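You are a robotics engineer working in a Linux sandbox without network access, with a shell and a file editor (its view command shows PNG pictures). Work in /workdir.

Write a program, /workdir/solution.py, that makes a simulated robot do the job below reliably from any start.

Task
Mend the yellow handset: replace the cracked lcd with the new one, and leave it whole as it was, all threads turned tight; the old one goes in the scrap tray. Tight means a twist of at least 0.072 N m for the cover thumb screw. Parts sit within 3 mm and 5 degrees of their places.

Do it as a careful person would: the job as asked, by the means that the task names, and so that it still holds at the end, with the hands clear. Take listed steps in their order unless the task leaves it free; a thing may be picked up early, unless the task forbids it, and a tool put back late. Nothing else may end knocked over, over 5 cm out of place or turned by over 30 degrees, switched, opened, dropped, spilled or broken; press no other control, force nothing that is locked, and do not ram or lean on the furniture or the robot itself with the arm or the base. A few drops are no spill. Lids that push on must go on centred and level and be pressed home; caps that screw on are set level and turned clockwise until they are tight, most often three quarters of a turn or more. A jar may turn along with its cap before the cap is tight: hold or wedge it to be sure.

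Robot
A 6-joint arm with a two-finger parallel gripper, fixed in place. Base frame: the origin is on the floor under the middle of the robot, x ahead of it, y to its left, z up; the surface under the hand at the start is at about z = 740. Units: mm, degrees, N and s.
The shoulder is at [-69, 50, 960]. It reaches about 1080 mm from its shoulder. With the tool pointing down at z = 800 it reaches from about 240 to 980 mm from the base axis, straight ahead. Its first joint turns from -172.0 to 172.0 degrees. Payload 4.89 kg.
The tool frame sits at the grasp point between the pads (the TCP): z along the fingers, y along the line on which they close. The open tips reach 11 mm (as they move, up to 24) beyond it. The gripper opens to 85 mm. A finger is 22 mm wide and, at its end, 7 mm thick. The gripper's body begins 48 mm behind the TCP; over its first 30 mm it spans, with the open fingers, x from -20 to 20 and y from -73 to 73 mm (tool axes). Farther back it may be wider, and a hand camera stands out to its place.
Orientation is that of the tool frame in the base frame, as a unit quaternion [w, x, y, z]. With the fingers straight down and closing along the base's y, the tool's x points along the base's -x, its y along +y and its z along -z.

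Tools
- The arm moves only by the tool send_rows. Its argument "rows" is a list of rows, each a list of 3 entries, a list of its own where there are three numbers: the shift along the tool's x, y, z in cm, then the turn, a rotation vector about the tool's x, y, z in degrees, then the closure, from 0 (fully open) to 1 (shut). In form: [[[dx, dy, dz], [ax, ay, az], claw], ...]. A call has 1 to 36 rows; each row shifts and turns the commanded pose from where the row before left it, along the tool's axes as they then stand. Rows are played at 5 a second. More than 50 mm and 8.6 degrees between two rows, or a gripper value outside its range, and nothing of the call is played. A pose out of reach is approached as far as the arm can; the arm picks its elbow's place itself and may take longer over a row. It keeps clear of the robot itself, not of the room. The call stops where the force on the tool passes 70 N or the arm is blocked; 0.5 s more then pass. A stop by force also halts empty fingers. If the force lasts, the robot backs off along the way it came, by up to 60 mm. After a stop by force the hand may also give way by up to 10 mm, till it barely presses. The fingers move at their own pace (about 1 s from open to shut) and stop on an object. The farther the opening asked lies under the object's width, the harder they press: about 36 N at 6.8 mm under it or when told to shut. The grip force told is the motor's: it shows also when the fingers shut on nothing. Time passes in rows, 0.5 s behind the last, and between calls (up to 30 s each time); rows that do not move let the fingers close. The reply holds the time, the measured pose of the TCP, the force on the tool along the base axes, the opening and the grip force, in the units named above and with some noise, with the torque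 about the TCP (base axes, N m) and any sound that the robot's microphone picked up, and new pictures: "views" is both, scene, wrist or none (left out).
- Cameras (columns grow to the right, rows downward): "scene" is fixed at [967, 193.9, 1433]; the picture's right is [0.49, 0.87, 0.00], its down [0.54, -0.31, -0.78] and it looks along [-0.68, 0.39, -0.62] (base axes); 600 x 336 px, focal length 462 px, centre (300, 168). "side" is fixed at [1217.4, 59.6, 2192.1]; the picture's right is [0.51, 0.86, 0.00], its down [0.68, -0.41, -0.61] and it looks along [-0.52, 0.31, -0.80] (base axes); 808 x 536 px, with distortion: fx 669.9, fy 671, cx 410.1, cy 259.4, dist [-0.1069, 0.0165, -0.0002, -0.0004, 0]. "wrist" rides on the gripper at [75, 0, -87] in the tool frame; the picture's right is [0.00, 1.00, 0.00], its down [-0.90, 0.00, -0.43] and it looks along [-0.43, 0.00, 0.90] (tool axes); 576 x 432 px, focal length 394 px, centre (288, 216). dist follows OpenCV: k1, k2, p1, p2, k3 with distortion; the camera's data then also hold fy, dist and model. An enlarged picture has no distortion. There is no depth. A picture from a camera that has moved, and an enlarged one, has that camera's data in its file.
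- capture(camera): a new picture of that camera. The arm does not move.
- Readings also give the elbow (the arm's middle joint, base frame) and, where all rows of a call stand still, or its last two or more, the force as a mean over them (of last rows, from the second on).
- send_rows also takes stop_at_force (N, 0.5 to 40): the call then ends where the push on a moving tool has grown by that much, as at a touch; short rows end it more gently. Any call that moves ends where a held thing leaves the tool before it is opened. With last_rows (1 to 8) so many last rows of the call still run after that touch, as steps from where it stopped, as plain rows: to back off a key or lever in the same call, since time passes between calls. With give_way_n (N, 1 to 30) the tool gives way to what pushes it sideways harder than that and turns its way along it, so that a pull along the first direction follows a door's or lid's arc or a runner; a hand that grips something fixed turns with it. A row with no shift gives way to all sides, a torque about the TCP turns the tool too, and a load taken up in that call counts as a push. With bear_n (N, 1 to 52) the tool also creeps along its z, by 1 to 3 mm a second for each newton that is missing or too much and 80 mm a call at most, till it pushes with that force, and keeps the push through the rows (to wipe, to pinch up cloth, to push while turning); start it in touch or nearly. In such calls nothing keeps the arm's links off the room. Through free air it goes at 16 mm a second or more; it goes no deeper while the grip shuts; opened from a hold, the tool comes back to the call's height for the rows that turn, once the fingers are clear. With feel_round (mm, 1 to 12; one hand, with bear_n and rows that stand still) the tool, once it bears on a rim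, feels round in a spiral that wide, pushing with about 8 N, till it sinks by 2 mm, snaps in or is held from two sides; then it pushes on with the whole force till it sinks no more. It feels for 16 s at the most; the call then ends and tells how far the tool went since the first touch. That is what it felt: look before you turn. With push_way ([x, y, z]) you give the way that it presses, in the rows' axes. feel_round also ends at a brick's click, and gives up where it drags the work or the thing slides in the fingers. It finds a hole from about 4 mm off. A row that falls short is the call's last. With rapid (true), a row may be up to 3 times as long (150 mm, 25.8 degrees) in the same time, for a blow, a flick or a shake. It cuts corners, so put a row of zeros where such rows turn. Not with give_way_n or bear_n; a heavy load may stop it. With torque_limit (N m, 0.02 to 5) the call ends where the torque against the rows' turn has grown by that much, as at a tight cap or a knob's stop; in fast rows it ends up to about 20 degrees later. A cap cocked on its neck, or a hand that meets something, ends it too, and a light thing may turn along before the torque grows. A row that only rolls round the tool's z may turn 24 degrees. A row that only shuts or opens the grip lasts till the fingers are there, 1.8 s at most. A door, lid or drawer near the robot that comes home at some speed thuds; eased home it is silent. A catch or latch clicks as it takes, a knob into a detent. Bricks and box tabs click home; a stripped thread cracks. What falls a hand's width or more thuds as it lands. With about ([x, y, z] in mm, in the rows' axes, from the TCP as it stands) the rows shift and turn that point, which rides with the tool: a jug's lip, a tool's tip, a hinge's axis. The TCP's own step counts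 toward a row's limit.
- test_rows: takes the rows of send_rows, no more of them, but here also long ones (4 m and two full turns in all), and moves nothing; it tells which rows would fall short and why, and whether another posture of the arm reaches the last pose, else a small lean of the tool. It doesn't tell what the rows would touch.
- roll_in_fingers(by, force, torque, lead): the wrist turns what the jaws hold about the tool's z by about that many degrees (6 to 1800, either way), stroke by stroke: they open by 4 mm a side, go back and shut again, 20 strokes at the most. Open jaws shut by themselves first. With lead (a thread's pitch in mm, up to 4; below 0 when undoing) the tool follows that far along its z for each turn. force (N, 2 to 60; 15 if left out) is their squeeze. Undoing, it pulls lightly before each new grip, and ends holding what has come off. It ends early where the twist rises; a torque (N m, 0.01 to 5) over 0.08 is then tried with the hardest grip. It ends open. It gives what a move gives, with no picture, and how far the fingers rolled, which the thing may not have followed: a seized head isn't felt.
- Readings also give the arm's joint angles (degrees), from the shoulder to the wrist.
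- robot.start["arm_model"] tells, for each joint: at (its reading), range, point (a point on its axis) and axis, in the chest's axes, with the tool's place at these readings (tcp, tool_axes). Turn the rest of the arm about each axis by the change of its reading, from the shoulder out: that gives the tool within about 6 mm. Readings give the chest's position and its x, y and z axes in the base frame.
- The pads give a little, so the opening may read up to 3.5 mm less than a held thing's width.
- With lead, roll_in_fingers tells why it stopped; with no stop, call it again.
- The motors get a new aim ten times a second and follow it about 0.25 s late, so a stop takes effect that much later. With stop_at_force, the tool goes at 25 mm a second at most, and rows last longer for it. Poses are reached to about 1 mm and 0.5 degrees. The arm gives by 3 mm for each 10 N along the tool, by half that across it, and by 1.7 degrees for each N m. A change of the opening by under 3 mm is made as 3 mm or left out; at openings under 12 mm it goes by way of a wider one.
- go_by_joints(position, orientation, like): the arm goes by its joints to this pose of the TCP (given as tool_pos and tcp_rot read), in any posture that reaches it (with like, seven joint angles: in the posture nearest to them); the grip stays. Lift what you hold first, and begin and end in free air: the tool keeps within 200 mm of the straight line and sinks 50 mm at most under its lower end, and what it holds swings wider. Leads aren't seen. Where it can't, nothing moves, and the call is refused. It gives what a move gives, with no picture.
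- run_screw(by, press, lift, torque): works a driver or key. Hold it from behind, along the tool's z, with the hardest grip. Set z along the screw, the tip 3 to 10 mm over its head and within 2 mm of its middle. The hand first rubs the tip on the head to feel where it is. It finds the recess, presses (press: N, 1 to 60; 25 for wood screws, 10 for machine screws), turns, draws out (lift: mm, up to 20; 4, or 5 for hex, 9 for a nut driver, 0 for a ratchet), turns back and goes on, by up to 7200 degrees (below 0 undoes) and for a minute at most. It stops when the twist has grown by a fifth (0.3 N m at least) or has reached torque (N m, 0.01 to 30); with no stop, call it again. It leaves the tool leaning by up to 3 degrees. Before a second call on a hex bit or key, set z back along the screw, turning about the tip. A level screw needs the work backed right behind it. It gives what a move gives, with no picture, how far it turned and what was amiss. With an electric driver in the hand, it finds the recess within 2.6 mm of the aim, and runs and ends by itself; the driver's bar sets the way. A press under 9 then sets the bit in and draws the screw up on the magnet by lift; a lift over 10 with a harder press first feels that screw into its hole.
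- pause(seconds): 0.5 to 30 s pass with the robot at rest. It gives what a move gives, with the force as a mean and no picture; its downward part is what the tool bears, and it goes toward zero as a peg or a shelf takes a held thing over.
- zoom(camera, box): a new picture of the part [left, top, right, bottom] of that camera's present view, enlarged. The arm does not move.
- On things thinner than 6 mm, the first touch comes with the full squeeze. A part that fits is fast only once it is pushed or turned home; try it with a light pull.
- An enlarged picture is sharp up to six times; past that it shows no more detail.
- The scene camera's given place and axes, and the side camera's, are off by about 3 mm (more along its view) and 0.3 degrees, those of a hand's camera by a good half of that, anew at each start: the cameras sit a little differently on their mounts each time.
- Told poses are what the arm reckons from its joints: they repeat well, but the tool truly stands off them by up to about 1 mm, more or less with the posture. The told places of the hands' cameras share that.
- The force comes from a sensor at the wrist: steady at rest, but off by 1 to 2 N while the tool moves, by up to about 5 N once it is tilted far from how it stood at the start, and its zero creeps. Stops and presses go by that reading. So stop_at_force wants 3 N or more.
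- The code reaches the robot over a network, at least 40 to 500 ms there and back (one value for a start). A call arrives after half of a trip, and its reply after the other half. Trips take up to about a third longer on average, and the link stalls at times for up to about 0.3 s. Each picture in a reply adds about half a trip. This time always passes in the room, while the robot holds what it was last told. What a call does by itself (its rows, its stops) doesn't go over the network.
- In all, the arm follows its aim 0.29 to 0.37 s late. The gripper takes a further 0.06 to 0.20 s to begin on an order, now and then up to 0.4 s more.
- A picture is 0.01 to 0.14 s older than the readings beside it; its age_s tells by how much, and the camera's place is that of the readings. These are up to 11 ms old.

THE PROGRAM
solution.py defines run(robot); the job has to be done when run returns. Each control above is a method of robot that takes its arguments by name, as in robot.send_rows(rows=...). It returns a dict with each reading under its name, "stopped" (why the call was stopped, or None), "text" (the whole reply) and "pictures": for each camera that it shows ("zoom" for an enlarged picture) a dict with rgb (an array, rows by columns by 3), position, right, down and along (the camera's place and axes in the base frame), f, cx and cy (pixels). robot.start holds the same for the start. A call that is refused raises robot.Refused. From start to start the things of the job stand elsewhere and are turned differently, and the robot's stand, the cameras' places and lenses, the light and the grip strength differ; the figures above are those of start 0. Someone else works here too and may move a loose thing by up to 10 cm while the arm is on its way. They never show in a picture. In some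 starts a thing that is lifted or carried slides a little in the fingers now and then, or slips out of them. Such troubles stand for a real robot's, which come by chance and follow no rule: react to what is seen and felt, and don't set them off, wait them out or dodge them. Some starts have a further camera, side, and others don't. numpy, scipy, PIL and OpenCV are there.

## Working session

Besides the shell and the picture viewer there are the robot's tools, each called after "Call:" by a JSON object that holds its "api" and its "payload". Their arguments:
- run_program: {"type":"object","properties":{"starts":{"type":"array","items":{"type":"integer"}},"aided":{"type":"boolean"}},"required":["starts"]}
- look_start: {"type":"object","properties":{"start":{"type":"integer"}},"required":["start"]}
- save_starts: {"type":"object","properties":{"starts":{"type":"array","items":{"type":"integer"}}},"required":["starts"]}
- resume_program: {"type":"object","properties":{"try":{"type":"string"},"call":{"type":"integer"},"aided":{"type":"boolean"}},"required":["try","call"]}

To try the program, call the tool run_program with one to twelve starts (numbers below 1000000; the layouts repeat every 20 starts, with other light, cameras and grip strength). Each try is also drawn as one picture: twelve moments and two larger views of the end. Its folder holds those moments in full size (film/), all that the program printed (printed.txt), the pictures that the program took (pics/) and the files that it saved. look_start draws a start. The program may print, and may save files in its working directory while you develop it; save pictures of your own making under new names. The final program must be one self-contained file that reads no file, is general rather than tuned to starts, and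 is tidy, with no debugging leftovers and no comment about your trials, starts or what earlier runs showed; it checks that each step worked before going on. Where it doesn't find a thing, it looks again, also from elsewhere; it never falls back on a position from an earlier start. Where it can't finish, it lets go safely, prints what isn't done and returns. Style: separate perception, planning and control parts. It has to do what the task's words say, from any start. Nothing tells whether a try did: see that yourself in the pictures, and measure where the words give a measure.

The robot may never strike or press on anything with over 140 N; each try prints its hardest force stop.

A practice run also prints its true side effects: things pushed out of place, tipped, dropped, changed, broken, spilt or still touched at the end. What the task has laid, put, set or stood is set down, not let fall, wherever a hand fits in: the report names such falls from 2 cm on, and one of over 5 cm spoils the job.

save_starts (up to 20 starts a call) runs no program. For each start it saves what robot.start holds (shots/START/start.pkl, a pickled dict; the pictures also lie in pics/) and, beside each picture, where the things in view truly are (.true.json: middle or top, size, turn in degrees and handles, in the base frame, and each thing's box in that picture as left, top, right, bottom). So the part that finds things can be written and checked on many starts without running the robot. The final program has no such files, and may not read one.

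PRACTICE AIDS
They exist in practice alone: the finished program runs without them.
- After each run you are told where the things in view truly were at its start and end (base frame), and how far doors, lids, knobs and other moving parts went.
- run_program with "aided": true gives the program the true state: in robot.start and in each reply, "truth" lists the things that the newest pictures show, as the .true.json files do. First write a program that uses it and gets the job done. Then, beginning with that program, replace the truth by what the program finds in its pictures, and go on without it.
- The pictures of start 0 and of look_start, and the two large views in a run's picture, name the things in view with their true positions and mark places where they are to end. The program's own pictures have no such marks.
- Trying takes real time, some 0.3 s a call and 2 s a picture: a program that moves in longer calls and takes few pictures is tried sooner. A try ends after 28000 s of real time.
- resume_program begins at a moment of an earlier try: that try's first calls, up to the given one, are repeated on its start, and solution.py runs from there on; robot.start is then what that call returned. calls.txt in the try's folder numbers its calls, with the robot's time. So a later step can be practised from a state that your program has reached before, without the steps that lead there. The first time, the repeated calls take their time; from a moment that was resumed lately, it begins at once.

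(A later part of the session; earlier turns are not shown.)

```bash
cd /workdir && sed -n 322,372p dev/src/f_job.py; cat dev/src/b_parts.py; ls runs | tail -20
```

```text
                self.arm.go(high)
                yield from search(self.cameras.view(), COVER, point, 300, least=0.5)

    def find_handset(self):
        arm = self.arm
        arm.claw = 0.0
        arm.rise(max(0.0, NOMINAL_TABLE + 310 - arm.aim[2, 3]))
        for rough in self.handset_candidates():
            high = plan_look(self.kinematics, place_of(rough), 280, self.kinematics.bearing(rough))
            if high is None:
                continue
            arm.go(high)
            view = self.cameras.view()
            found = best_fit(COVER, search(view, COVER, place_of(rough), 80), [view], LEVEL)
            if found is not None:
                self.cameras.tint = view.tint
                return self.measure_handset(found.pose)
        raise Setback("the handset is not to be seen")

    def measure_handset(self, cover):
        """See the cover from three sides and feel its height. This also shows how the camera
        truly sits on the wrist."""
        views, poses = [], []
        for roll in (90, 0, -90):
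            self.arm.go(self.kinematics.with_roll(apply(cover, (0, 0, 110)), roll))
            views.append(self.cameras.view())
            found = best_fit(COVER, search(views[-1], COVER, place_of(cover), 20), views[-1:], LEVEL)
            if found is None:
                raise Setback("the back cover cannot be measured")
            poses.append(found.pose)
        top = self.feel_height(poses[0][2, 3] + COVER.size[2])
        if top is None:
            raise Setback("the back cover is not at the height where it was seen")
        cover, correction = calibrate(COVER, laid_flat(poses[0], top - COVER.size[2]), poses, views)
        self.cameras.mount = self.cameras.mount @ correction
        self.bench = Bench(self.kinematics, laid_flat(cover, cover[2, 3] - COVER.seat[2]))

    def look_over_bench(self):
        """Find the loose things; a new LCD that lies in the way is put down on its own."""
        poses = self.bench.poses
        for count, (view, point) in enumerate(self.survey(), 1):
            for pose in self.spot(view, NEW_LCD, point):
                poses.setdefault(NEW_LCD, pose)
            if count >= 3 and TRAY in poses and NEW_LCD in poses:
                break
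        lcd = self.locate(NEW_LCD)
        pose, stand = poses[lcd], poses.get(STAND)
        if stand is None or self.bench.on_jig(lcd, pose) or np.linalg.norm(stand[:2, 3] - pose[:2, 3]) < 75:
            self.move_to_table(lcd)

    # ---- the layers of the handset
# ======================================================================================
# The things on the bench: sizes, colours and markings
# ======================================================================================

# Colour classes, as bits.
TABLE, GREY, DARK, YELLOW, ORANGE, RED, GREEN, CYAN, BLUE, OTHER = (1 << i for i in range(10))
ANY = (1 << 10) - 1

# Mixes of red, green and blue that make one side of an edge brighter than the other.
LIGHTER, DARKER = (0.33, 0.34, 0.33), (-0.33, -0.34, -0.33)
YELLOWER, GREENER, REDDER, BLUER = (0.4, 0.4, -0.8), (-1, 1, 0), (1, -1, 0), (-1, 0, 1)
GREYER, PALER, GLASSIER = (-2, 0, 2), (-0.4, 0.27, 0.7), (-1.5, -0.3, 1.2)

# One row per sample: where it lies, the way out across it, the mix that is brighter inside,
# and the height of the wall below it (0 for a marking).
Edges = namedtuple("Edges", "points normals mixes walls")


def edge(points, normals, z, mix, wall):
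    count = len(points)
    return Edges(np.c_[points, np.full(count, z)], np.c_[normals, np.zeros(count)],
                 np.tile(np.array(mix, float), (count, 1)), np.full(count, float(wall)))


def circle(x, radius, z, mix, wall=0):
    angles = np.linspace(0, 2 * np.pi, int(4 * radius) + 8, endpoint=False)
    normals = np.c_[np.cos(angles), np.sin(angles)]
    return edge([x, 0] + radius * normals, normals, z, mix, wall)


def rectangle(x0, x1, y0, y1, z, mix, wall=0, corner=1.0, sides="nesw"):
    """The straight sides of a rectangle (n is +y, e is +x), short of its corners."""
    points, normals = [], []
    for side in sides:
        low, high = (x0, x1) if side in "ns" else (y0, y1)
        for t in np.linspace(low + corner, high - corner, int((high - low - 2 * corner) / 2) + 2):
            points.append({"n": (t, y1), "s": (t, y0), "e": (x1, t), "w": (x0, t)}[side])
            normals.append({"n": (0, 1), "s": (0, -1), "e": (1, 0), "w": (-1, 0)}[side])
    return edge(np.array(points), np.array(normals), z, mix, wall)


def joined(*edges):
    return Edges(*(np.concatenate(column) for column in zip(*edges)))


def both_sides(x0, x1, y0, y1):
    return [(x0, x1, y0, y1), (x0, x1, -y1, -y0)]


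def surround(length, width, gap=4, band=6):
    x, y = length / 2 + gap, width / 2 + gap
    return both_sides(-x, x, y, y + band) + [(x, x + band, -y, y), (-x - band, -x, -y, y)]


@dataclass(frozen=True, eq=False)
class Thing:
    name: str
    size: tuple              # length, width, height
    face: float              # height at which its colours are seen
    patches: list            # (colour classes, rectangles x0 x1 y0 y1) to find it by
    edges: Edges             # to measure it by
    boxes: list = None       # x0 x1 y0 y1 z0 z1, where it is no plain block
    seat: tuple = None       # its place in the handset's frame
    bite: float = 0.7        # height of the fingertips over its underside in the usual grip
    reverse: "Thing" = None  # what it is like when it lies upside down

    @cached_property
    def corners(self):
        length, width, height = self.size
        return lattice([-length / 2, length / 2], [-width / 2, width / 2], [0, height])

    @cached_property
    def outline(self):
        """Points all over its underside."""
        return lattice(*(np.linspace(-size / 2, size / 2, 9) for size in self.size[:2]), [0])

    @cached_property
    def solids(self):
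        return self.boxes or [tuple(np.c_[self.corners.min(0), self.corners.max(0)].ravel())]

    @cached_property
    def hull(self):
        """The corners of all its solids."""
        return np.concatenate([lattice(box[:2], box[2:4], box[4:]) for box in self.solids])

    def contains(self, points):
        return np.any([np.all((points > box[::2]) & (points < box[1::2]), axis=-1) for box in self.solids], axis=0)


COVER = Thing(
    "back cover", (132, 56, 10), 10,
    [(YELLOW, both_sides(28, 58, 10, 24)), (YELLOW, both_sides(-58, -28, 13, 24)),
     (YELLOW, both_sides(-26, 26, 22, 27)), (DARK | GREY, [(-22, 22, -16, 16)]),
     (ANY & ~YELLOW, surround(132, 56, gap=14))],
    joined(rectangle(-26.4, 25.35, -20.15, 20.15, 10.5, DARKER, corner=5.5),
           rectangle(-66, 66, -28, 28, 10, YELLOWER, wall=10, corner=11),
           circle(38.8, 5.75, 10.6, BLUER),
           rectangle(-45.05, -32.9, -11.2, 11.2, 10.6, DARKER, sides="ew")),
    boxes=[(-66, 66, -28, 28, 0, 7), (-64, 64, -26, 26, 0, 10)], seat=(0, 0, 33), bite=2.0)

CHASSIS = Thing(
    "chassis", (132, 56, 20), 18,
    [(BLUE | CYAN, both_sides(-48, -34, 11, 15)), (GREY | TABLE, [(-25, 15, -14, 14)]),
     (DARK, both_sides(-56, 56, 20, 26)), (DARK, both_sides(28, 60, 10, 20))],
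    joined(rectangle(-66, 66, -28, 28, 12, DARKER, wall=12, corner=11),
           rectangle(-27.8, 25.2, -17, 17, 19.5, LIGHTER, wall=5, corner=2, sides="nsw"),
           rectangle(-49.2, -33.2, -16, 16, 19.8, BLUER, wall=5, corner=2),
           rectangle(31.7, 45.7, -7, 7, 19.2, LIGHTER, wall=5, corner=2)),
    boxes=[(-66, 66, -28, 28, 0, 12), (-50, 46, -17, 17, 0, 20)], seat=(0, 0, 21), bite=3.0)

BOARD = Thing(
    "main board", (122, 46, 4), 3,
    [(GREEN, [(-58, -24, -20, 20)]), (GREEN, [(18, 58, -20, 6)]),
     (ANY & ~GREEN, [(-19, 13, -20, 20)]), (GREY | TABLE, [(26, 44, 10, 18)])],
    joined(rectangle(-61, -22, -23, 23, 2, GREENER, wall=2, sides="nsw"),
           rectangle(16, 61, -23, 23, 2, GREENER, wall=2, sides="nse"),
           rectangle(-22.3, 16.3, -23, 23, 4.2, REDDER, wall=2, sides="ew"),
           rectangle(24.1, 46.2, 9, 20.1, 4.1, LIGHTER, wall=2)),
    boxes=[(-61, 61, -23, 23, 0, 2.5), (-22, 16, -23, 23, 0, 4.2), (24, 46, 9, 20, 0, 4.2)],
    seat=(0, 0, 26), bite=-1.0)

LCD_TAB = rectangle(12, 23.5, -8.05, 8.05, 5.2, REDDER, sides="nsw")

LCD_GLASS = Thing(
    "upturned LCD", (47, 40, 5), 5,
    [(DARK | GREY, [(-22, 22, -18, 18)]), (DARK, [(-22, 22, -18, 18)]),
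     (ANY & ~(DARK | YELLOW), surround(47, 40))],
    rectangle(-23.5, 23.5, -20, 20, 5, GLASSIER, wall=5))

NEW_LCD = Thing(
    "new LCD", (47, 40, 5), 5,
    [(GREEN, [(-8.7, -0.7, -4, 4)]), (ORANGE, [(14, 21, -5, 5)]),
     (GREY | TABLE, both_sides(-20, 20, 11, 17))],
    joined(circle(-4.4, 7.25, 5.2, GREENER), LCD_TAB,
           rectangle(12, 23.5, -8, 8, 5.2, REDDER, sides="e"),
           rectangle(-23.5, 23.5, -20, 20, 5, PALER, wall=5)),
    seat=(22.5, 0, 21), reverse=replace(LCD_GLASS))

OLD_LCD = Thing(
    "old LCD", (47, 40, 5), 5,
    [(ORANGE, [(14, 21, -5, 5)]), (GREY | TABLE, both_sides(-20, 20, 11, 17)),
     (GREY | TABLE, both_sides(13, 21, 11, 17)), (ANY & ~GREEN, [(-8.7, -0.7, -4, 4)]),
     (GREY | TABLE | DARK, [(-21, -12, -17, 17)])],
    joined(LCD_TAB, rectangle(-23.5, 23.5, -20, 20, 5, PALER, wall=5)),
    seat=(22.5, 0, 21), reverse=replace(LCD_GLASS))

STAND_HOLES = (-17.0, 17.0)

STAND = Thing(
    "screw stand", (60, 30, 12), 12,
    [(GREY, [(-27, 0, -12, 12)]), (GREY, [(0, 27, -12, 12)]),
     (ANY & ~GREY, both_sides(-30, 30, 19, 25)),
     (ANY & ~GREY, [(34, 40, -15, 15), (-40, -34, -15, 15)])],
    rectangle(-30, 30, -15, 15, 12.3, GREYER, wall=0.5, corner=2))

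TRAY_FLOOR = 4.0

TRAY = Thing(
    "scrap tray", (110, 100, 24), 18,
    [(RED, both_sides(-48, 48, 30, 44)), (RED, [(34, 50, -40, 40), (-50, -34, -40, 40)]),
     *((ANY & ~RED, [band]) for band in surround(110, 100, gap=10))],
    rectangle(-55, 55, -50, 50, 24, REDDER, wall=10, corner=10),
    boxes=[(-55, 55, -50, 50, 0, TRAY_FLOOR), (-55, 55, 45, 50, 0, 24), (-55, 55, -50, -45, 0, 24),
           (50, 55, -50, 50, 0, 24), (-55, -50, -50, 50, 0, 24)])


def parts_rest(name, length, width, rail, ends_seen):
    x, y = length / 2, width / 2
    return Thing(
        name, (length, width, 12), 5,
        [(CYAN | BLUE, [(3 - x, x - 3, 3 - y, y - 3)]),
         *((ANY & ~(CYAN | BLUE), [band]) for band in surround(length, width)[:2 + ends_seen])],
        rectangle(-x, x, -y, y, 3, BLUER, wall=1, corner=2),
        boxes=[(-x, x, -y, y, 0, 3), (4 - x, x - 4, rail - 3, rail + 3, 0, 12),
               (4 - x, x - 4, -rail - 3, 3 - rail, 0, 12)])


SHORT_REST = parts_rest("short parts rest", 80, 58, rail=17, ends_seen=2)
LONG_REST = parts_rest("long parts rest", 290, 64, rail=20, ends_seen=1)

NOMINAL_TABLE = 740.0

# The handset's frame lies on the table under its middle, with x toward its camera end.
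JIG_BOXES = [(-88, 88, -42, 42, 0, 6), (-72, 72, -28, 28, 0, 21),
             (-54, -38, -35, 35, 0, 24), (38, 54, -35, 35, 0, 24), (-73, 73, -16, 16, 0, 21)]
LEAFLET_FOOT = 185.0    # the leaflet's stand begins at this y or farther back,
LEAFLET_SLOPE = 0.73    # and leans away from the handset by so much for each mm of height
POSTS = (-56.0, 53.0)
POST_TOP = 41.0

SCREW_SHANK = 7.0
SCREW_HEAD = 11.5       # from its tip to the middle of its head
SCREW_PITCH = 0.7
SCREW_TRAVEL = 4.0      # from where its thread takes to where it is tight
LEANING = 48.0          # the slant of a screw that rests on its tip and on the rim of its head

# A screw's frame has its origin in the tip of its shank.
SCREWS = tuple(Thing("thumb screw", (15, 15, 16), 16, [], None,
                     boxes=[(-7.5, 7.5, -7.5, 7.5, SCREW_SHANK, 16), (-1, 1, -1, 1, 0, SCREW_SHANK)],
                     seat=(post, 0, 36), bite=SCREW_SHANK + 1.5) for post in POSTS)

LCDS = (OLD_LCD, NEW_LCD)
LAYERS = (COVER, CHASSIS, BOARD)                    # over the LCD, from the top down
STACK = (NEW_LCD, *reversed(LAYERS))                # what goes into the handset, from the bottom up
FITTINGS = (TRAY, SHORT_REST, LONG_REST, STAND)     # these always stand flat on the table


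# ======================================================================================
# The hand's shape, in the tool's frame
# ======================================================================================

FULL_GAP = 85.0


def tip_reach(gap):
    """How far the fingertips reach past the TCP; the fingers swing on links as they close."""
    return np.sqrt(57.5 ** 2 - (37 - (FULL_GAP - gap) / 2) ** 2) - 32.9


def finger_sections(gap):
    """Cross sections of one finger from its tip upward: z, half width, inner y, outer y."""
    tip, inner = tip_reach(gap), gap / 2
    return np.array([(tip, 11, inner, inner + 7), (tip - 20, 11, inner, inner + 13),
                     (tip - 37, 11, inner, inner + 15), (tip - 45, 17, inner, inner + 28),
                     (-48, 20, inner - 6, 73)])


051_start123
051_start124
051_start125
051_start126
051_start127
051_start128
051_start129
051_start130
052_start131
052_start132
052_start133
052_start134
052_start135
052_start136
052_start137
052_start138
052_start139
052_start140
052_start141
052_start142
```

```bash
cd /workdir && ls runs/052_start140 runs/052_start140/film | head -40; cat runs/052_start140/printed.txt; ls start0 start0/pics; grep -n -i "tray" -A8 start0/pics/000_scene*.json | head -40
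```

```text
runs/052_start140:
calls.txt
film
film.png
pics
printed.txt
solution.py

runs/052_start140/film:
00_0s.png
01_31s.png
02_70s.png
03_119s.png
04_176s.png
05_256s.png
06_360s.png
07_498s.png
08_652s.png
09_810s.png
10_946s.png
11_1048s.png
While scrapping the old LCD: it slipped out of the fingers.
The handset is mended.
start0:
pics

start0/pics:
000_scene.json
000_scene.png
000_side.json
000_side.png
000_wrist.json
000_wrist.png
```

```bash
cd /workdir && cat dev/src/e_control.py; cat dev/build.sh; cat dev/x_flat.py
```

```text
# ======================================================================================
# Control
# ======================================================================================

# Paces, in mm a row.
BRISK, STEADY, SLOW, CREEP = 45.0, 20.0, 4.0, 1.0

# How close the arm is to get, in mm.
ROUGHLY, CLOSELY = 2.0, 1.0

# Sideways offsets to try, one after another, where something catches.
DITHER = [(radius * np.cos(angle), radius * np.sin(angle))
          for radius, count in ((0, 1), (0.7, 5), (1.4, 7))
          for angle in np.arange(count) * 2 * np.pi / count + radius]


class Dropped(Setback):
    """What the fingers held has left them."""


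class Arm:
    """Moves the arm by rows. These are relative, so it keeps track of the pose it has asked for."""

    def __init__(self, robot):
        self.robot = robot
        self.holding = None     # the width of what is in the fingers
        self.popped = False     # whether something was heard to come out of its clips
        self.note(robot.start)
        self.kinematics = Kinematics(robot.start, self.tool)
        self.aim = self.tool
        self.claw = 1 - min(self.gap, FULL_GAP) / FULL_GAP

    def note(self, reply):
        w, x, y, z = reply["tcp_rot"]
        self.reply, self.tool = reply, shift(*reply["tool_pos"])
        self.tool[:3, :3] = Rotation.from_quat([x, y, z, w]).as_matrix()
        self.gap, self.joints = reply["finger_gap"], np.array(reply["joint angles"])
        self.popped |= "heard: pop" in reply["text"]
        return reply["stopped"]

    def row_to(self, pose):
        """Move the aim to a pose by one row, rounded as the arm rounds it."""
        step = inv(self.aim) @ pose
        move, turn = (place_of(step) / 10).round(2), turn_of(step).round(1)
        self.aim = self.aim @ shift(*(10 * move)) @ spin(*turn)
        return [move.tolist(), turn.tolist(), self.claw]

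    def follow(self, poses, **options):
        """Play a row to each pose in turn; returns why the arm stopped, if it did."""
        for first in range(0, len(poses), 36):
            rows = [self.row_to(pose) for pose in poses[first:first + 36]]
            stopped = self.note(self.robot.send_rows(rows=rows, **options))
            if stopped:
                self.aim = self.tool
            if self.holding and self.gap < self.holding - 4:
                self.holding = None
                raise Dropped("it slipped out of the fingers")
            if stopped:
                return stopped
        return None

    def picture(self):
        """A picture from the hand camera, together with a fresh reading of the tool's pose."""
        self.follow([self.aim], views="wrist")
        return self.reply["pictures"]["wrist"]

    def way_to(self, target, pace, start=None):
        """Poses along the straight way, turning the way round that the last joint allows."""
        start = self.aim if start is None else start
        (lean, yaw), (last_lean, last_yaw) = lean_and_yaw(start), lean_and_yaw(target)
        turn = wrap(last_yaw - yaw)
        if abs(turn) > 3:
            here, there = self.kinematics.solve(start), self.kinematics.solve(target)
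            if there is None:
                raise Setback("a pose is out of reach")
            change = there - (self.joints if here is None else here)
            turn += 360 * round((change[0] - change[6] - turn) / 360)
        first = np.r_[place_of(start), lean]
        step = np.r_[place_of(target), last_lean] - first
        count = int(max(np.linalg.norm(step[:3]) / pace, (abs(turn) + np.linalg.norm(step[3:])) / 8.4)) + 1
        return [nudge(first + share * step) @ spin(z=yaw + share * turn) @ DOWN
                for share in np.arange(1, count + 1) / count]

    def go(self, *targets, pace=BRISK, within=ROUGHLY):
        """Go through free air to each target in turn, and make up for falling short of the last."""
        for _ in range(4):
            way = [self.aim]
            for target in targets:
                way += self.way_to(target, pace, way[-1])
            stopped = self.follow(way[1:])
            if stopped:
                raise Setback(f"the arm was stopped on its way ({stopped})")
            rest = inv(self.tool) @ way[-1]
            miss = max(np.linalg.norm(place_of(rest)), 1.5 * np.linalg.norm(turn_of(rest)))
            if miss < within:
                return
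            self.aim, targets = self.tool, targets[-1:]
        if miss > ROUGHLY:
            raise Setback("the arm does not get to where it is sent")

    def rise(self, height, pace=STEADY):
        self.go(raised(self.aim, height), pace=pace)

    def feel(self, move, force, creep=6.0):
        """Shift by a vector, the last part of it at a creep. True if something was touched."""
        length = np.linalg.norm(move)
        start, unit = self.aim, np.array(move) / length
        middle = shift(*(unit * max(0.0, length - creep))) @ start
        way = self.way_to(middle, SLOW) + self.way_to(shift(*move) @ start, CREEP, middle)
        if not self.follow(way, stop_at_force=force):
            return False
        on_line = shift(*(unit * ((place_of(self.tool) - place_of(start)) @ unit))) @ start
        if np.linalg.norm(place_of(on_line) - place_of(self.tool)) < 2.5:
            self.aim = on_line
        return True

    def lower_to(self, height, force, creep=6.0):
        return self.feel((0, 0, min(height - self.aim[2, 3], -0.5)), force, creep)

    def draw_up_to(self, height):
        """Draw the load straight up; where it catches, try again a little to the side."""
        line = self.aim
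        for x, y in DITHER:
            if x or y:
                self.follow([shift(x, y, 0) @ at_height(line, self.aim[2, 3] - 0.5)])
            if not self.feel((0, 0, max(0.5, height - self.aim[2, 3])), force=4.5, creep=40):
                return True
        return False

    def feel_in(self, target):
        """Lower the load into a close fit; where it meets a rim, try again a little to the side.
        True if it came to rest with the tool at the target's height."""
        above, height = self.aim[2, 3], target[2, 3]
        for x, y in DITHER[:1] + DITHER:
            self.go(shift(x, y, 0) @ at_height(target, above), pace=SLOW, within=CLOSELY)
            if not self.lower_to(height - 6, force=4, creep=40):
                return False
            if self.tool[2, 3] < height + 1.9:
                return True
            above = self.tool[2, 3] + 2.5
            self.go(at_height(self.aim, above))
        return False

    def press(self, force, way=(0, 0, 0)):
        """Bear on what the tool touches, and keep bearing on it along a way."""
        self.follow([self.aim] * 10 + self.way_to(shift(*way) @ self.aim, 2 * CREEP), bear_n=force)
        self.aim = self.tool

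    def jaws(self, gap):
        self.holding = None
        self.claw = float(np.clip(1 - gap / FULL_GAP, 0, 1))
        self.follow([self.aim])

    def grasp(self, width, squeeze, within=2.5):
        """Shut the fingers to squeeze mm under a thing's width. True if they found it."""
        self.jaws(width - squeeze)
        if abs(self.gap - width) < within:
            self.holding = self.gap
        return self.holding is not None

    def roll_to(self, angle, lead=0.0, **options):
        """Turn the last joint to an angle, advancing by lead mm for each turn clockwise as seen
        from above. True if something stopped it."""
        turn = angle - self.joints[6]
        turns = np.linspace(0, turn, int(abs(turn) / 23) + 2)[1:]
        way = [self.aim @ shift(z=lead * by / 360) @ spin(z=by) for by in turns]
        return bool(self.follow(way, rapid=bool(abs(turn) > 8.4), **options))

    @property
    def twist(self):
        """The torque on the tool about the vertical."""
        return self.reply["torque"][2]

    def resting_twist(self):
        readings = []
        for _ in range(3):
            self.note(self.robot.pause(seconds=0.5))
            readings.append(self.twist)
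        return float(np.mean(readings))


#!/bin/sh
# build.sh [extra files]: solution.py = src + extras
cd /workdir && cat dev/src/[a-z]_*.py "$@" > solution.py && python -m py_compile solution.py && wc -l solution.py

# injected drops of the flat parts
_rng = np.random.default_rng(); _done = {}; _co = Hands.carry_over; _N = globals().get('_N', 2)
def _co2(self, place):
    key = _S['step']; arm = self.arm
    if self.load not in SCREWS and key > 1 and _done.get(key, 0) < (_N(self.load) if callable(_N) else _N):
        _done[key] = _done.get(key, 0) + 1; way = [arm.aim]
        for stop in self.bench.plan_route(self.load, self.held, arm.aim @ self.held, place):
            target = self.clear_above(stop @ inv(self.held)); start = way[-1]
            floor = self.bench.ceiling(start, target, 50 if self.load.size[0] < 70 else 80, self.load) + HEADROOM
            for t in [raised(p, max(0.0, floor - self.lowest_point(p))) for p in (start, target)] + [target]: way += arm.way_to(t, STEADY, way[-1])
        k = int(_rng.integers(1, len(way) - 1)); claw = arm.claw; rows = []
        for i, p in enumerate(way[1:k + 3]):
            arm.claw = claw if i < k - 1 else max(0.0, 1 - (arm.holding + 5) / 85); rows.append(arm.row_to(p))
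        log('=== INJECT', self.load.name, k, len(way), place_of(inv(self.bench.handset) @ way[k] @ self.held).round())
        if len(rows) > 36: arm.robot.send_rows(rows=rows[:-30]); rows = rows[-30:]
        arm.note(arm.robot.send_rows(rows=rows)); arm.aim = arm.tool; arm.holding = None
        raise Dropped('injected')
    return _co(self, place)
Hands.carry_over = _co2
_steps2 = Repair.steps
Repair.steps = lambda self: (s for s in _steps2(self) if s[0] != 'putting in a thumb screw')
def print(*a):
    log('##', *a)
    if not a[0].startswith('While'): _bi.print(f"[{_S['t']:.0f}]", *a)
```

View /workdir/runs/052_start140/film.png

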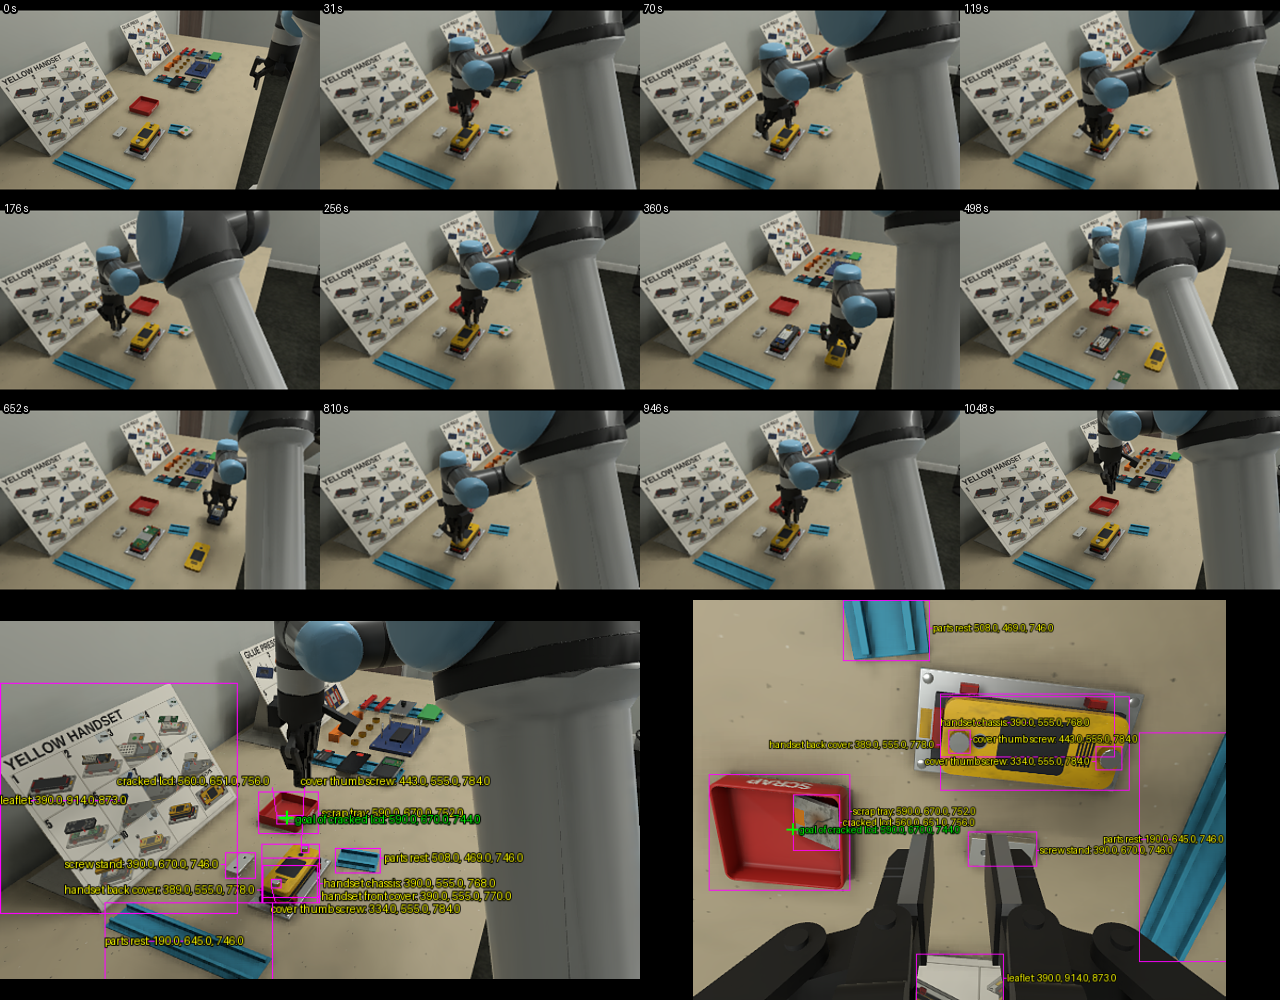

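```bash
cd /workdir && cat dev/debug.py; echo ------; cat dev/resume.sh; echo ------; cat dev/mresume.sh; echo -----; cat dev/il.py; echo ----; cat dev/ed.py; ls runs/051_start120; cat /tmp/one.py
```

```text
# ---------------------------------------------------------------- development hooks
import pickle as _pk, builtins as _bi, traceback as _tb
np.set_printoptions(precision=2, suppress=True, linewidth=200)
_LOG = open('log.txt', 'w'); _S = {'n': 0, 't': 0, 'truth': {}, 'calls': 0, 'step': 0}
_ALL = (COVER, CHASSIS, BOARD, NEW_LCD, OLD_LCD, STAND, TRAY, SHORT_REST, LONG_REST, *SCREWS, NEW_LCD.reverse, OLD_LCD.reverse)
def log(*a): _bi.print(f"[{_S['t']:6.1f} c{_S['calls']}]", *a, file=_LOG, flush=True)
def print(*a): _bi.print(f"[{_S['t']:.0f}]", *a); log('##', *a)
def _show(T):
    r = turn_of(spin(z=-yaw_of(T)) @ (T if T[2, 2] > 0 else T @ DOWN)); return f"{place_of(T)} y{yaw_of(T):.2f} t{r[0]:.1f},{r[1]:.1f}"
class _Robot:
    def __init__(s, r): s.r = r; s.start = r.start; s.Refused = r.Refused
    def __getattr__(s, k):
        f = getattr(s.r, k)
        def g(**kw):
            if k == 'send_rows' and _S.get('light'): kw = dict(kw)
            rep = f(**kw); _S['calls'] += 1; _S['t'] = rep.get('t', _S['t']); _S['rep'] = rep
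            if rep.get('truth') and k != 'zoom': _S['screws'] = [t for t in rep['truth'] if 'thumb screw' in t['name']]
            if 'tool_pos' in rep:
                ex = [l for l in rep['text'].split('\n') if not l.startswith(('t:', 'tool_pos', 'tcp_rot', 'wrist_force', 'torque:', 'finger_', 'elbow', 'chest', 'joint', 'mean force'))]
                _S['line'] = f"    {k}{len(kw.get('rows', []))} { {a: b for a, b in kw.items() if a not in ('rows', 'push_way') and b} or ''} j6={rep['joint angles'][6]} F={rep['wrist_force']} Tz={rep['torque'][2]} gap={rep['finger_gap']} ff={rep['finger_force']} " + ' '.join(ex)
                if k != 'send_rows': log(_S.pop('line'))
            return rep
        return g
_follow = Arm.follow
def _f(self, poses, **o):
    r = None
    for i in range(0, len(poses), 36):
        try: r = _follow(self, poses[i:i + 36], **o)
        finally:
            last = poses[i:i + 36][-1]
            if 'views' not in o or self.reply['stopped']: log(f"p={place_of(self.tool).round(1)} e={(place_of(self.tool) - place_of(last)).round(1)} {wrap(yaw_of(self.tool) - yaw_of(last)):.1f}", _S.pop('line', ''))
        if r: break
    return r
Arm.follow = _f
_view = Cameras.view; _enl = Cameras.enlarged
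Cameras.enlarged = lambda self, *a: _v(self, 'zoom', a)
def _v(self, camera='wrist', a=None):
    v = _enl(self, *a) if a else _view(self, camera); _S['n'] += 1; rep = _S['rep']; pic = rep['pictures'][camera]; n = f"v{_S['n']:03d}"
    job = _S['job']; b = job.bench
    _pk.dump(dict(pic=pic, truth=rep.get('truth'), pose=v.pose, tint=v.tint, clear=np.packbits(v.clear), gap=self.arm.gap, tool=v.tool, mount=self.mount, point=a and a[1].mean(0), places=a and a[1], screws=b and [b.poses[s] for s in SCREWS], known=dict(_S['truth']), true_screws=_S.get('screws'),
                  handset=b and b.handset, poses=b and {t.name: p for t, p in b.poses.items()}, load=job.load and (job.load.name, job.held)), open(n + '.pkl', 'wb'))
    for t in rep.get('truth') or []: _S['truth'][t['name']] = t
    v.name = n; log('  view', n, camera); return v
Cameras.view = _v
_NAMES = {'back cover': 'handset back cover', 'chassis': 'handset chassis', 'new LCD': 'new lcd', 'screw stand': 'screw stand', 'scrap tray': 'scrap tray', 'main board': 'main board', 'old LCD': 'cracked lcd'}
def _truth(thing):
    for k, t in _S['truth'].items():
        if _NAMES.get(thing.name, '?') in k: return f"truth {t.get('centre')} y{t.get('yaw')} t{t.get('tilt')}"
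    return ''
_fit = fit
def fit(thing, guess, views, slack, *a, **k):
    f = _fit(thing, guess, views, slack, *a, **k)
    log(f"      fit {thing.name} {[getattr(v,'name','') for v in views]} {_show(f.pose)} sup {f.support:.2f} seen {f.seen:.2f}"); return f
def _scr(p): return f"{apply(p, (0, 0, 8))} slant {slant_of(p):.0f} heading {yaw_of(p):.0f}"
def _trs(): return str([(t['centre'], t['tilt']) for t in _S.get('screws', [])])
_seek = seek_screw; _fits = fit_screw
def seek_screw(view, centres):
    f = _seek(view, centres); log(f"      seek {view.name} {f.score:.2f} {f.centre} {f.axis}" + (" NEAR" if any(np.linalg.norm((centres - t['centre'])[:, :2], axis=1).min() < 1 for t in _S.get('screws', [])) else "")); return f
def fit_screw(views, rough):
    f = _fits(views, rough); log(f"      FITSCREW {[v.name for v in views]} {f[0]:.2f} {_scr(f[1])} truth {_trs()}"); return f
_turn = Bench.plan_turn
def _pt(self, screw, hole):
    r = _turn(self, screw, hole)
    log('  PLAN', r and f"pick lean {tilt_of(r[0] @ r[1].tool):.0f} place lean {tilt_of(r[2] @ r[1].tool):.0f} {_scr(r[2])}"); return r
Bench.plan_turn = _pt
def _wrap(cls, name):
    f = getattr(cls, name)
    def g(self, *a, **k):
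        d = lambda x: x.name if isinstance(x, Thing) else _show(x) if isinstance(x, np.ndarray) and x.shape == (4, 4) else f"Grip({_show(x.tool)} w{x.width} o{x.opening})" if isinstance(x, Grip) else str([t.name for t in x]) if isinstance(x, list) and x and isinstance(x[0], Thing) else str(x)[:60]
        log('>', name, *map(d, a)); r = f(self, *a, **k)
        if name == 'check_load': log('< held', _show(self.held @ DOWN))
        if name == 'measure_handset': log('< handset', _show(self.bench.handset), 'mount', place_of(self.cameras.mount))
        if name == 'locate': log('< locate', r.name, _show(self.bench.poses[r]), _truth(a[0]))
        elif name == 'plan_shove': log('< plan_shove', r and (_show(r[0]), r[1], r[2]))
        elif name == 'plan_turnover': log('< plan_turnover', r and (_show(r[0].tool), tilt_of(r[1] @ r[0].tool), _show(r[1] @ r[0].tool)))
        elif r is not None: log('<', name, d(r), _truth(a[0]) if a and isinstance(a[0], Thing) else '')
        return r
    setattr(cls, name, g)
for _n in ('locate confirm pick check_load set_down let_go measure_handset lay_aside scrap_old_lcd put_in take_out_screw put_in_screw insert tighten make_safe '
           'feel_height feel_screw unscrew fetch_screw run_down lift_clear withdraw find_screw measure_screw retrieve pick_fallen stow_screw restore_loose_parts check_screw turn_over shove insert_screw').split():
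    if hasattr(Repair, _n): _wrap(Repair, _n)
for _n in 'plan_grip plan_shove plan_turnover plan_spot plan_scrap_place'.split(): _wrap(Bench, _n)
for _n in 'feel_in'.split(): _wrap(Arm, _n)
def _plain(x):
    if isinstance(x, Thing): return ('THING', _ALL.index(x))
    if type(x) is dict: return {_plain(k): _plain(v) for k, v in x.items()}
    if type(x) in (list, set): return type(x)(_plain(v) for v in x)
    return x
def _back(x):
    if type(x) is tuple and x and isinstance(x[0], str) and x[0] == 'THING': return _ALL[x[1]]
    if type(x) is dict: return {_back(k): _back(v) for k, v in x.items()}
    if type(x) in (list, set): return type(x)(_back(v) for v in x)
    return x
def _own(o): return _plain({k: v for k, v in vars(o).items() if k != 'reply' and not isinstance(v, (_Robot, Arm, Kinematics, Cameras, Bench, View))})
def _save(job):
    _pk.dump(dict(S={k: _S[k] for k in ('calls', 'step', 't', 'n')}, job=_own(job), arm=_own(job.arm), kin=_own(job.kinematics), cam=_own(job.cameras), bench=job.bench and {k: v for k, v in _own(job.bench).items() if k != 'cells'}), open(f"state_c{_S['calls']}.pkl", 'wb'))
    log(f"=== STATE c{_S['calls']} step {_S['step']}")
_RESUME = None
_init = Repair.__init__
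def _i(self, robot):
    _S['job'] = self
    if _RESUME: robot.start['pictures'] = {'wrist': dict(position=[0, 0, 0], right=[1, 0, 0], down=[0, 1, 0], along=[0, 0, 1])}
    _init(self, robot)
    if _RESUME:
        st = _pk.loads(_RESUME); _S.update(st['S']); _S['skip'] = _S['step']
        vars(self).update(_back(st['job'])); vars(self.arm).update(_back(st['arm'])); vars(self.kinematics).update(st['kin']); vars(self.cameras).update(st['cam'])
        self.bench = Bench(self.kinematics, st['bench']['handset']); vars(self.bench).update(_back(st['bench'])); _S['resafe'] = st.get('safe')
Repair.__init__ = _i
_steps = Repair.steps
def _st(self):
    for i, (name, step) in enumerate(_steps(self)):
        if i < _S.get('skip', 0): continue
        _S['step'] = i
        if _S.pop('resafe', None): self.make_safe()
        _save(self); yield name, step
Repair.steps = _st
_safe = Repair.make_safe
def _ms(self):
    _save(self); st = _pk.load(open(f"state_c{_S['calls']}.pkl", 'rb')); st['safe'] = True; _pk.dump(st, open(f"state_c{_S['calls']}.pkl", 'wb')); return _safe(self)
Repair.make_safe = _ms
_run = run
def run(robot):
    try: _run(_Robot(robot))
    except Exception: log(_tb.format_exc()); raise
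------
#!/bin/sh
# resume.sh RUN CALL [extra files]: build a debug solution that goes on from a saved state
cd /workdir; r=$1; c=$2; shift 2
python -c "
import base64,zlib
print('import base64 as _b, zlib as _z\n_RESUME = _z.decompress(_b.b64decode(%r))'%base64.b64encode(zlib.compress(open('runs/$r/state_c$c.pkl','rb').read())))" > /tmp/resume_state.py
sh dev/build.sh dev/debug.py /tmp/resume_state.py "$@"
------
#!/bin/sh
# mresume.sh "RUN:CALL RUN:CALL ..." [extra files]: one debug solution for several saved states, chosen by the robot's time
cd /workdir; l=$1; shift
python - $l <<'P' > /tmp/resume_state.py
import base64,zlib,sys,pickle
d={}
for a in sys.argv[1:]:
    r,c=a.split(':'); raw=open(f'runs/{r}/state_c{c}.pkl','rb').read(); d[float(pickle.loads(raw)['S']['t'])]=base64.b64encode(zlib.compress(raw))
print('import base64 as _b, zlib as _z\n_STATES = %r'%d)
print('''_run2 = run
def run(robot):
    global _RESUME
    _RESUME = _z.decompress(_b.b64decode(_STATES[min(_STATES, key=lambda t: abs(t - robot.start['t']))])); _run2(robot)''')
P
sh dev/build.sh dev/debug.py /tmp/resume_state.py "$@"
-----
# il.py RUN [starts]: per injection, where the part landed and what it took
import sys,re,glob,numpy as np
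for d in sorted(glob.glob(f'/workdir/runs/{sys.argv[1]}_start*')):
    if len(sys.argv)>2 and d.split('start')[1] not in sys.argv[2:]: continue
    L=open(d+'/log.txt').read().split('\n'); H=None; out=[]; pend=False
    for l in L:
        m=re.search(r'< handset \[(.*?)\] y(\S+)',l)
        if m: H=np.array(m.group(1).split(),float); a=np.radians(float(m.group(2)))
        if 'INJECT' in l or 'slipped out' in l: out.append(' | '+(l.split('INJECT ')[1].split()[0][:4] if 'INJECT' in l else 'SLIP')); pend=True
        m=re.search(r'< locate (.*?) \[(.*?)\] y(\S+) t(\S+),(\S+)',l)
        if m and pend and 'tray' not in m.group(1):
            p=np.array(m.group(2).split(),float)-(H if H is not None else 0); x,y=p[0]*np.cos(a)+p[1]*np.sin(a),p[1]*np.cos(a)-p[0]*np.sin(a)
            out.append(f"({x:.0f},{y:.0f},{p[2]:.0f} t{float(m.group(4)):.0f},{float(m.group(5)):.0f}{' UP' if 'upturned' in m.group(1) else ''})"); pend=False
        if '##' in l and 'injected' not in l and 'slipped out' not in l:
            w=l.split('## ')[1]
            out.append(next((k for s,k in (('did not get hold','h'),('met something','m'),('slid into','S'),('laid flat','f'),('not down in','d'),('does not go','g'),('caught','c'),('no longer','n'),('mended',' OK')) if s in w),f' [{l[1:7]} {w[:90]}]'))
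        if 'Error' in l: out.append(l)
    print(d.split('start')[1],''.join(out))
----
def sub(path, old, new, count=1):
    path='/workdir/dev/src/'+path if '/' not in path else path
    s=open(path).read(); assert old in s, (path, old[:70]); open(path,'w').write(s.replace(old,new) if count==0 else s.replace(old,new,count))
def cut(path, start, end, new):
    path='/workdir/dev/src/'+path if '/' not in path else path
    s=open(path).read(); i=s.index(start); j=s.index(end,i) if end else len(s); open(path,'w').write(s[:i]+new+s[j:])
A,B,C,D,E,F='a_geometry.py b_parts.py c_perception.py d_planning.py e_control.py f_job.py'.split()
calls.txt
film
film.png
log.txt
pics
printed.txt
solution.py
state_c0.pkl
state_c123.pkl
state_c13.pkl
state_c142.pkl
state_c161.pkl
state_c180.pkl
state_c205.pkl
state_c226.pkl
state_c23.pkl
state_c249.pkl
state_c272.pkl
state_c295.pkl
state_c366.pkl
state_c429.pkl
state_c71.pkl
v001.pkl
v002.pkl
v003.pkl
v004.pkl
v005.pkl
v006.pkl
v007.pkl
v008.pkl
v009.pkl
v010.pkl
v011.pkl
v012.pkl
v013.pkl
v014.pkl
v015.pkl
v016.pkl
v017.pkl
v018.pkl
v019.pkl
v020.pkl
v021.pkl
v022.pkl
v023.pkl
v024.pkl
v025.pkl
v026.pkl
v027.pkl
v028.pkl
v029.pkl
v030.pkl
v031.pkl
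v032.pkl
v033.pkl
v034.pkl
v035.pkl
v036.pkl
v037.pkl
v038.pkl
v039.pkl
v040.pkl
v041.pkl
v042.pkl
v043.pkl
v044.pkl
v045.pkl
v046.pkl
v047.pkl
v048.pkl
v049.pkl
v050.pkl
v051.pkl
v052.pkl
v053.pkl
v054.pkl
v055.pkl
v056.pkl
v057.pkl
v058.pkl
v059.pkl
v060.pkl
v061.pkl
v062.pkl
v063.pkl
v064.pkl
v065.pkl
v066.pkl
v067.pkl
v068.pkl
v069.pkl
v070.pkl
v071.pkl
v072.pkl
_steps1 = Repair.steps
Repair.steps = lambda self: itertools.islice(_steps1(self), 1)
```

```bash
cd /workdir && cat dev/src/a_geometry.py; grep -n "^def \|^class \|    def " dev/src/c_perception.py
```

```text
"""Replace the cracked LCD of the yellow handset.

The two thumb screws go into their stand; back cover, chassis and main board are laid on free
spots of the table; the old LCD goes into the scrap tray and the new one into its pocket; then
all is put back in reverse order and the screws are tightened.

Units are mm, degrees, N and N m. A pose is a 4 x 4 matrix in the base frame. A thing's frame
has its origin in the middle of its underside, with x along its length.
"""
import itertools
from collections import namedtuple
from contextlib import suppress
from dataclasses import dataclass, replace
from functools import cached_property, lru_cache

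import cv2
import numpy as np
from scipy.spatial.transform import Rotation


class Setback(Exception):
    """A step went wrong in a way that another attempt may put right."""


class Failure(Exception):
    """The job cannot go on."""


# ======================================================================================
# Geometry
# ======================================================================================

def shift(x=0.0, y=0.0, z=0.0):
    pose = np.eye(4)
    pose[:3, 3] = x, y, z
    return pose


def spin(x=0.0, y=0.0, z=0.0):
    pose = np.eye(4)
    pose[:3, :3] = Rotation.from_rotvec([x, y, z], degrees=True).as_matrix()
    return pose


def nudge(step):
    """The pose for three shifts followed by a rotation vector."""
    return shift(*step[:3]) @ spin(*step[3:])


def level(point, yaw):
    return shift(*point) @ spin(z=yaw)


DOWN = spin(y=180)
inv = np.linalg.inv


def apply(pose, points):
    return np.asarray(points, float) @ pose[:3, :3].T + pose[:3, 3]


def place_of(pose):
    return pose[:3, 3].copy()


def turn_of(pose):
    return Rotation.from_matrix(pose[:3, :3]).as_rotvec(degrees=True)


def yaw_of(pose):
    """The heading of a thing, or of a tool that points down, told by its y axis."""
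    return float(np.degrees(np.arctan2(-pose[0, 1], pose[1, 1])))


def tilt_of(pose):
    return float(np.degrees(np.arccos(min(1.0, abs(pose[2, 2])))))


def slant_of(pose):
    """The angle by which a thing is tipped over, up to 180."""
    return float(np.degrees(np.arccos(np.clip(pose[2, 2], -1, 1))))


def lean_and_yaw(tool):
    """A tool's bearing as a turn about the vertical from DOWN, followed by a lean about a level axis."""
    x, y, _ = tool[:3, 2]
    lean = np.array([y, -x, 0.0]) * tilt_of(tool) / (np.hypot(x, y) + 1e-12)
    return lean, yaw_of(spin(*-lean) @ tool)


def wrap(angle):
    return (angle + 180.0) % 360.0 - 180.0


def raised(pose, height):
    return shift(z=height) @ pose


def at_height(pose, height):
    return raised(pose, height - pose[2, 3])


def laid_flat(pose, height):
    return level((*pose[:2, 3], height), yaw_of(pose))


def lattice(xs, ys, zs):
    return np.stack(np.meshgrid(xs, ys, zs, indexing="ij"), -1).reshape(-1, 3).astype(float)


13:def chroma(rgb):
18:def table_tint(rgb):
30:def camera_pose(picture):
37:class View:
40:    def __init__(self, picture, pose, tint):
53:    def project(self, points, camera=None):
62:    def shows(self, points, margin):
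67:    def hide_fingers(self, gap):
76:    def sample(self, image, points, how=cv2.INTER_NEAREST):
81:    def colours(self):
100:def search(view, thing, centre, radius, most=3, least=0.6):
138:def match_edges(view, edges, pose, reach):
178:def least_misses(misses, state, sigma, noise):
189:def edge_misses(views, matches, pose, correction=np.eye(4)):
195:def fit(thing, guess, views, slack, reaches=(5, 4, 3, 2, 1.2, 0.8)):
210:def calibrate(thing, guess, poses, views):
223:def merit(found):
227:def has_sticker(pose, views):
233:def variants(thing):
241:def best_fit(thing, guesses, views, slack):
250:def offset(thing, pose, other):
256:def fit_held(thing, held, view):
272:def fit_anyhow(thing, rough, table, views):
290:def edge_maps(view, scale, tolerance, sharpness):
309:def head_edges(axis, side, eye):
321:def shank_edges(axis, side, eye):
328:def edge_scores(view, edges, centres, axes, tolerance, sharpness):
350:def directions(slants, spacing):
357:def best_head(views, centres, axes, tolerance):
363:def seek_screw(view, centres):
370:def fit_screw(views, rough):
384:class Cameras:
387:    def __init__(self, robot, arm):
394:    def view(self, camera="wrist"):
400:    def from_hand(self, picture):
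407:    def enlarged(self, view, points, margin):
```

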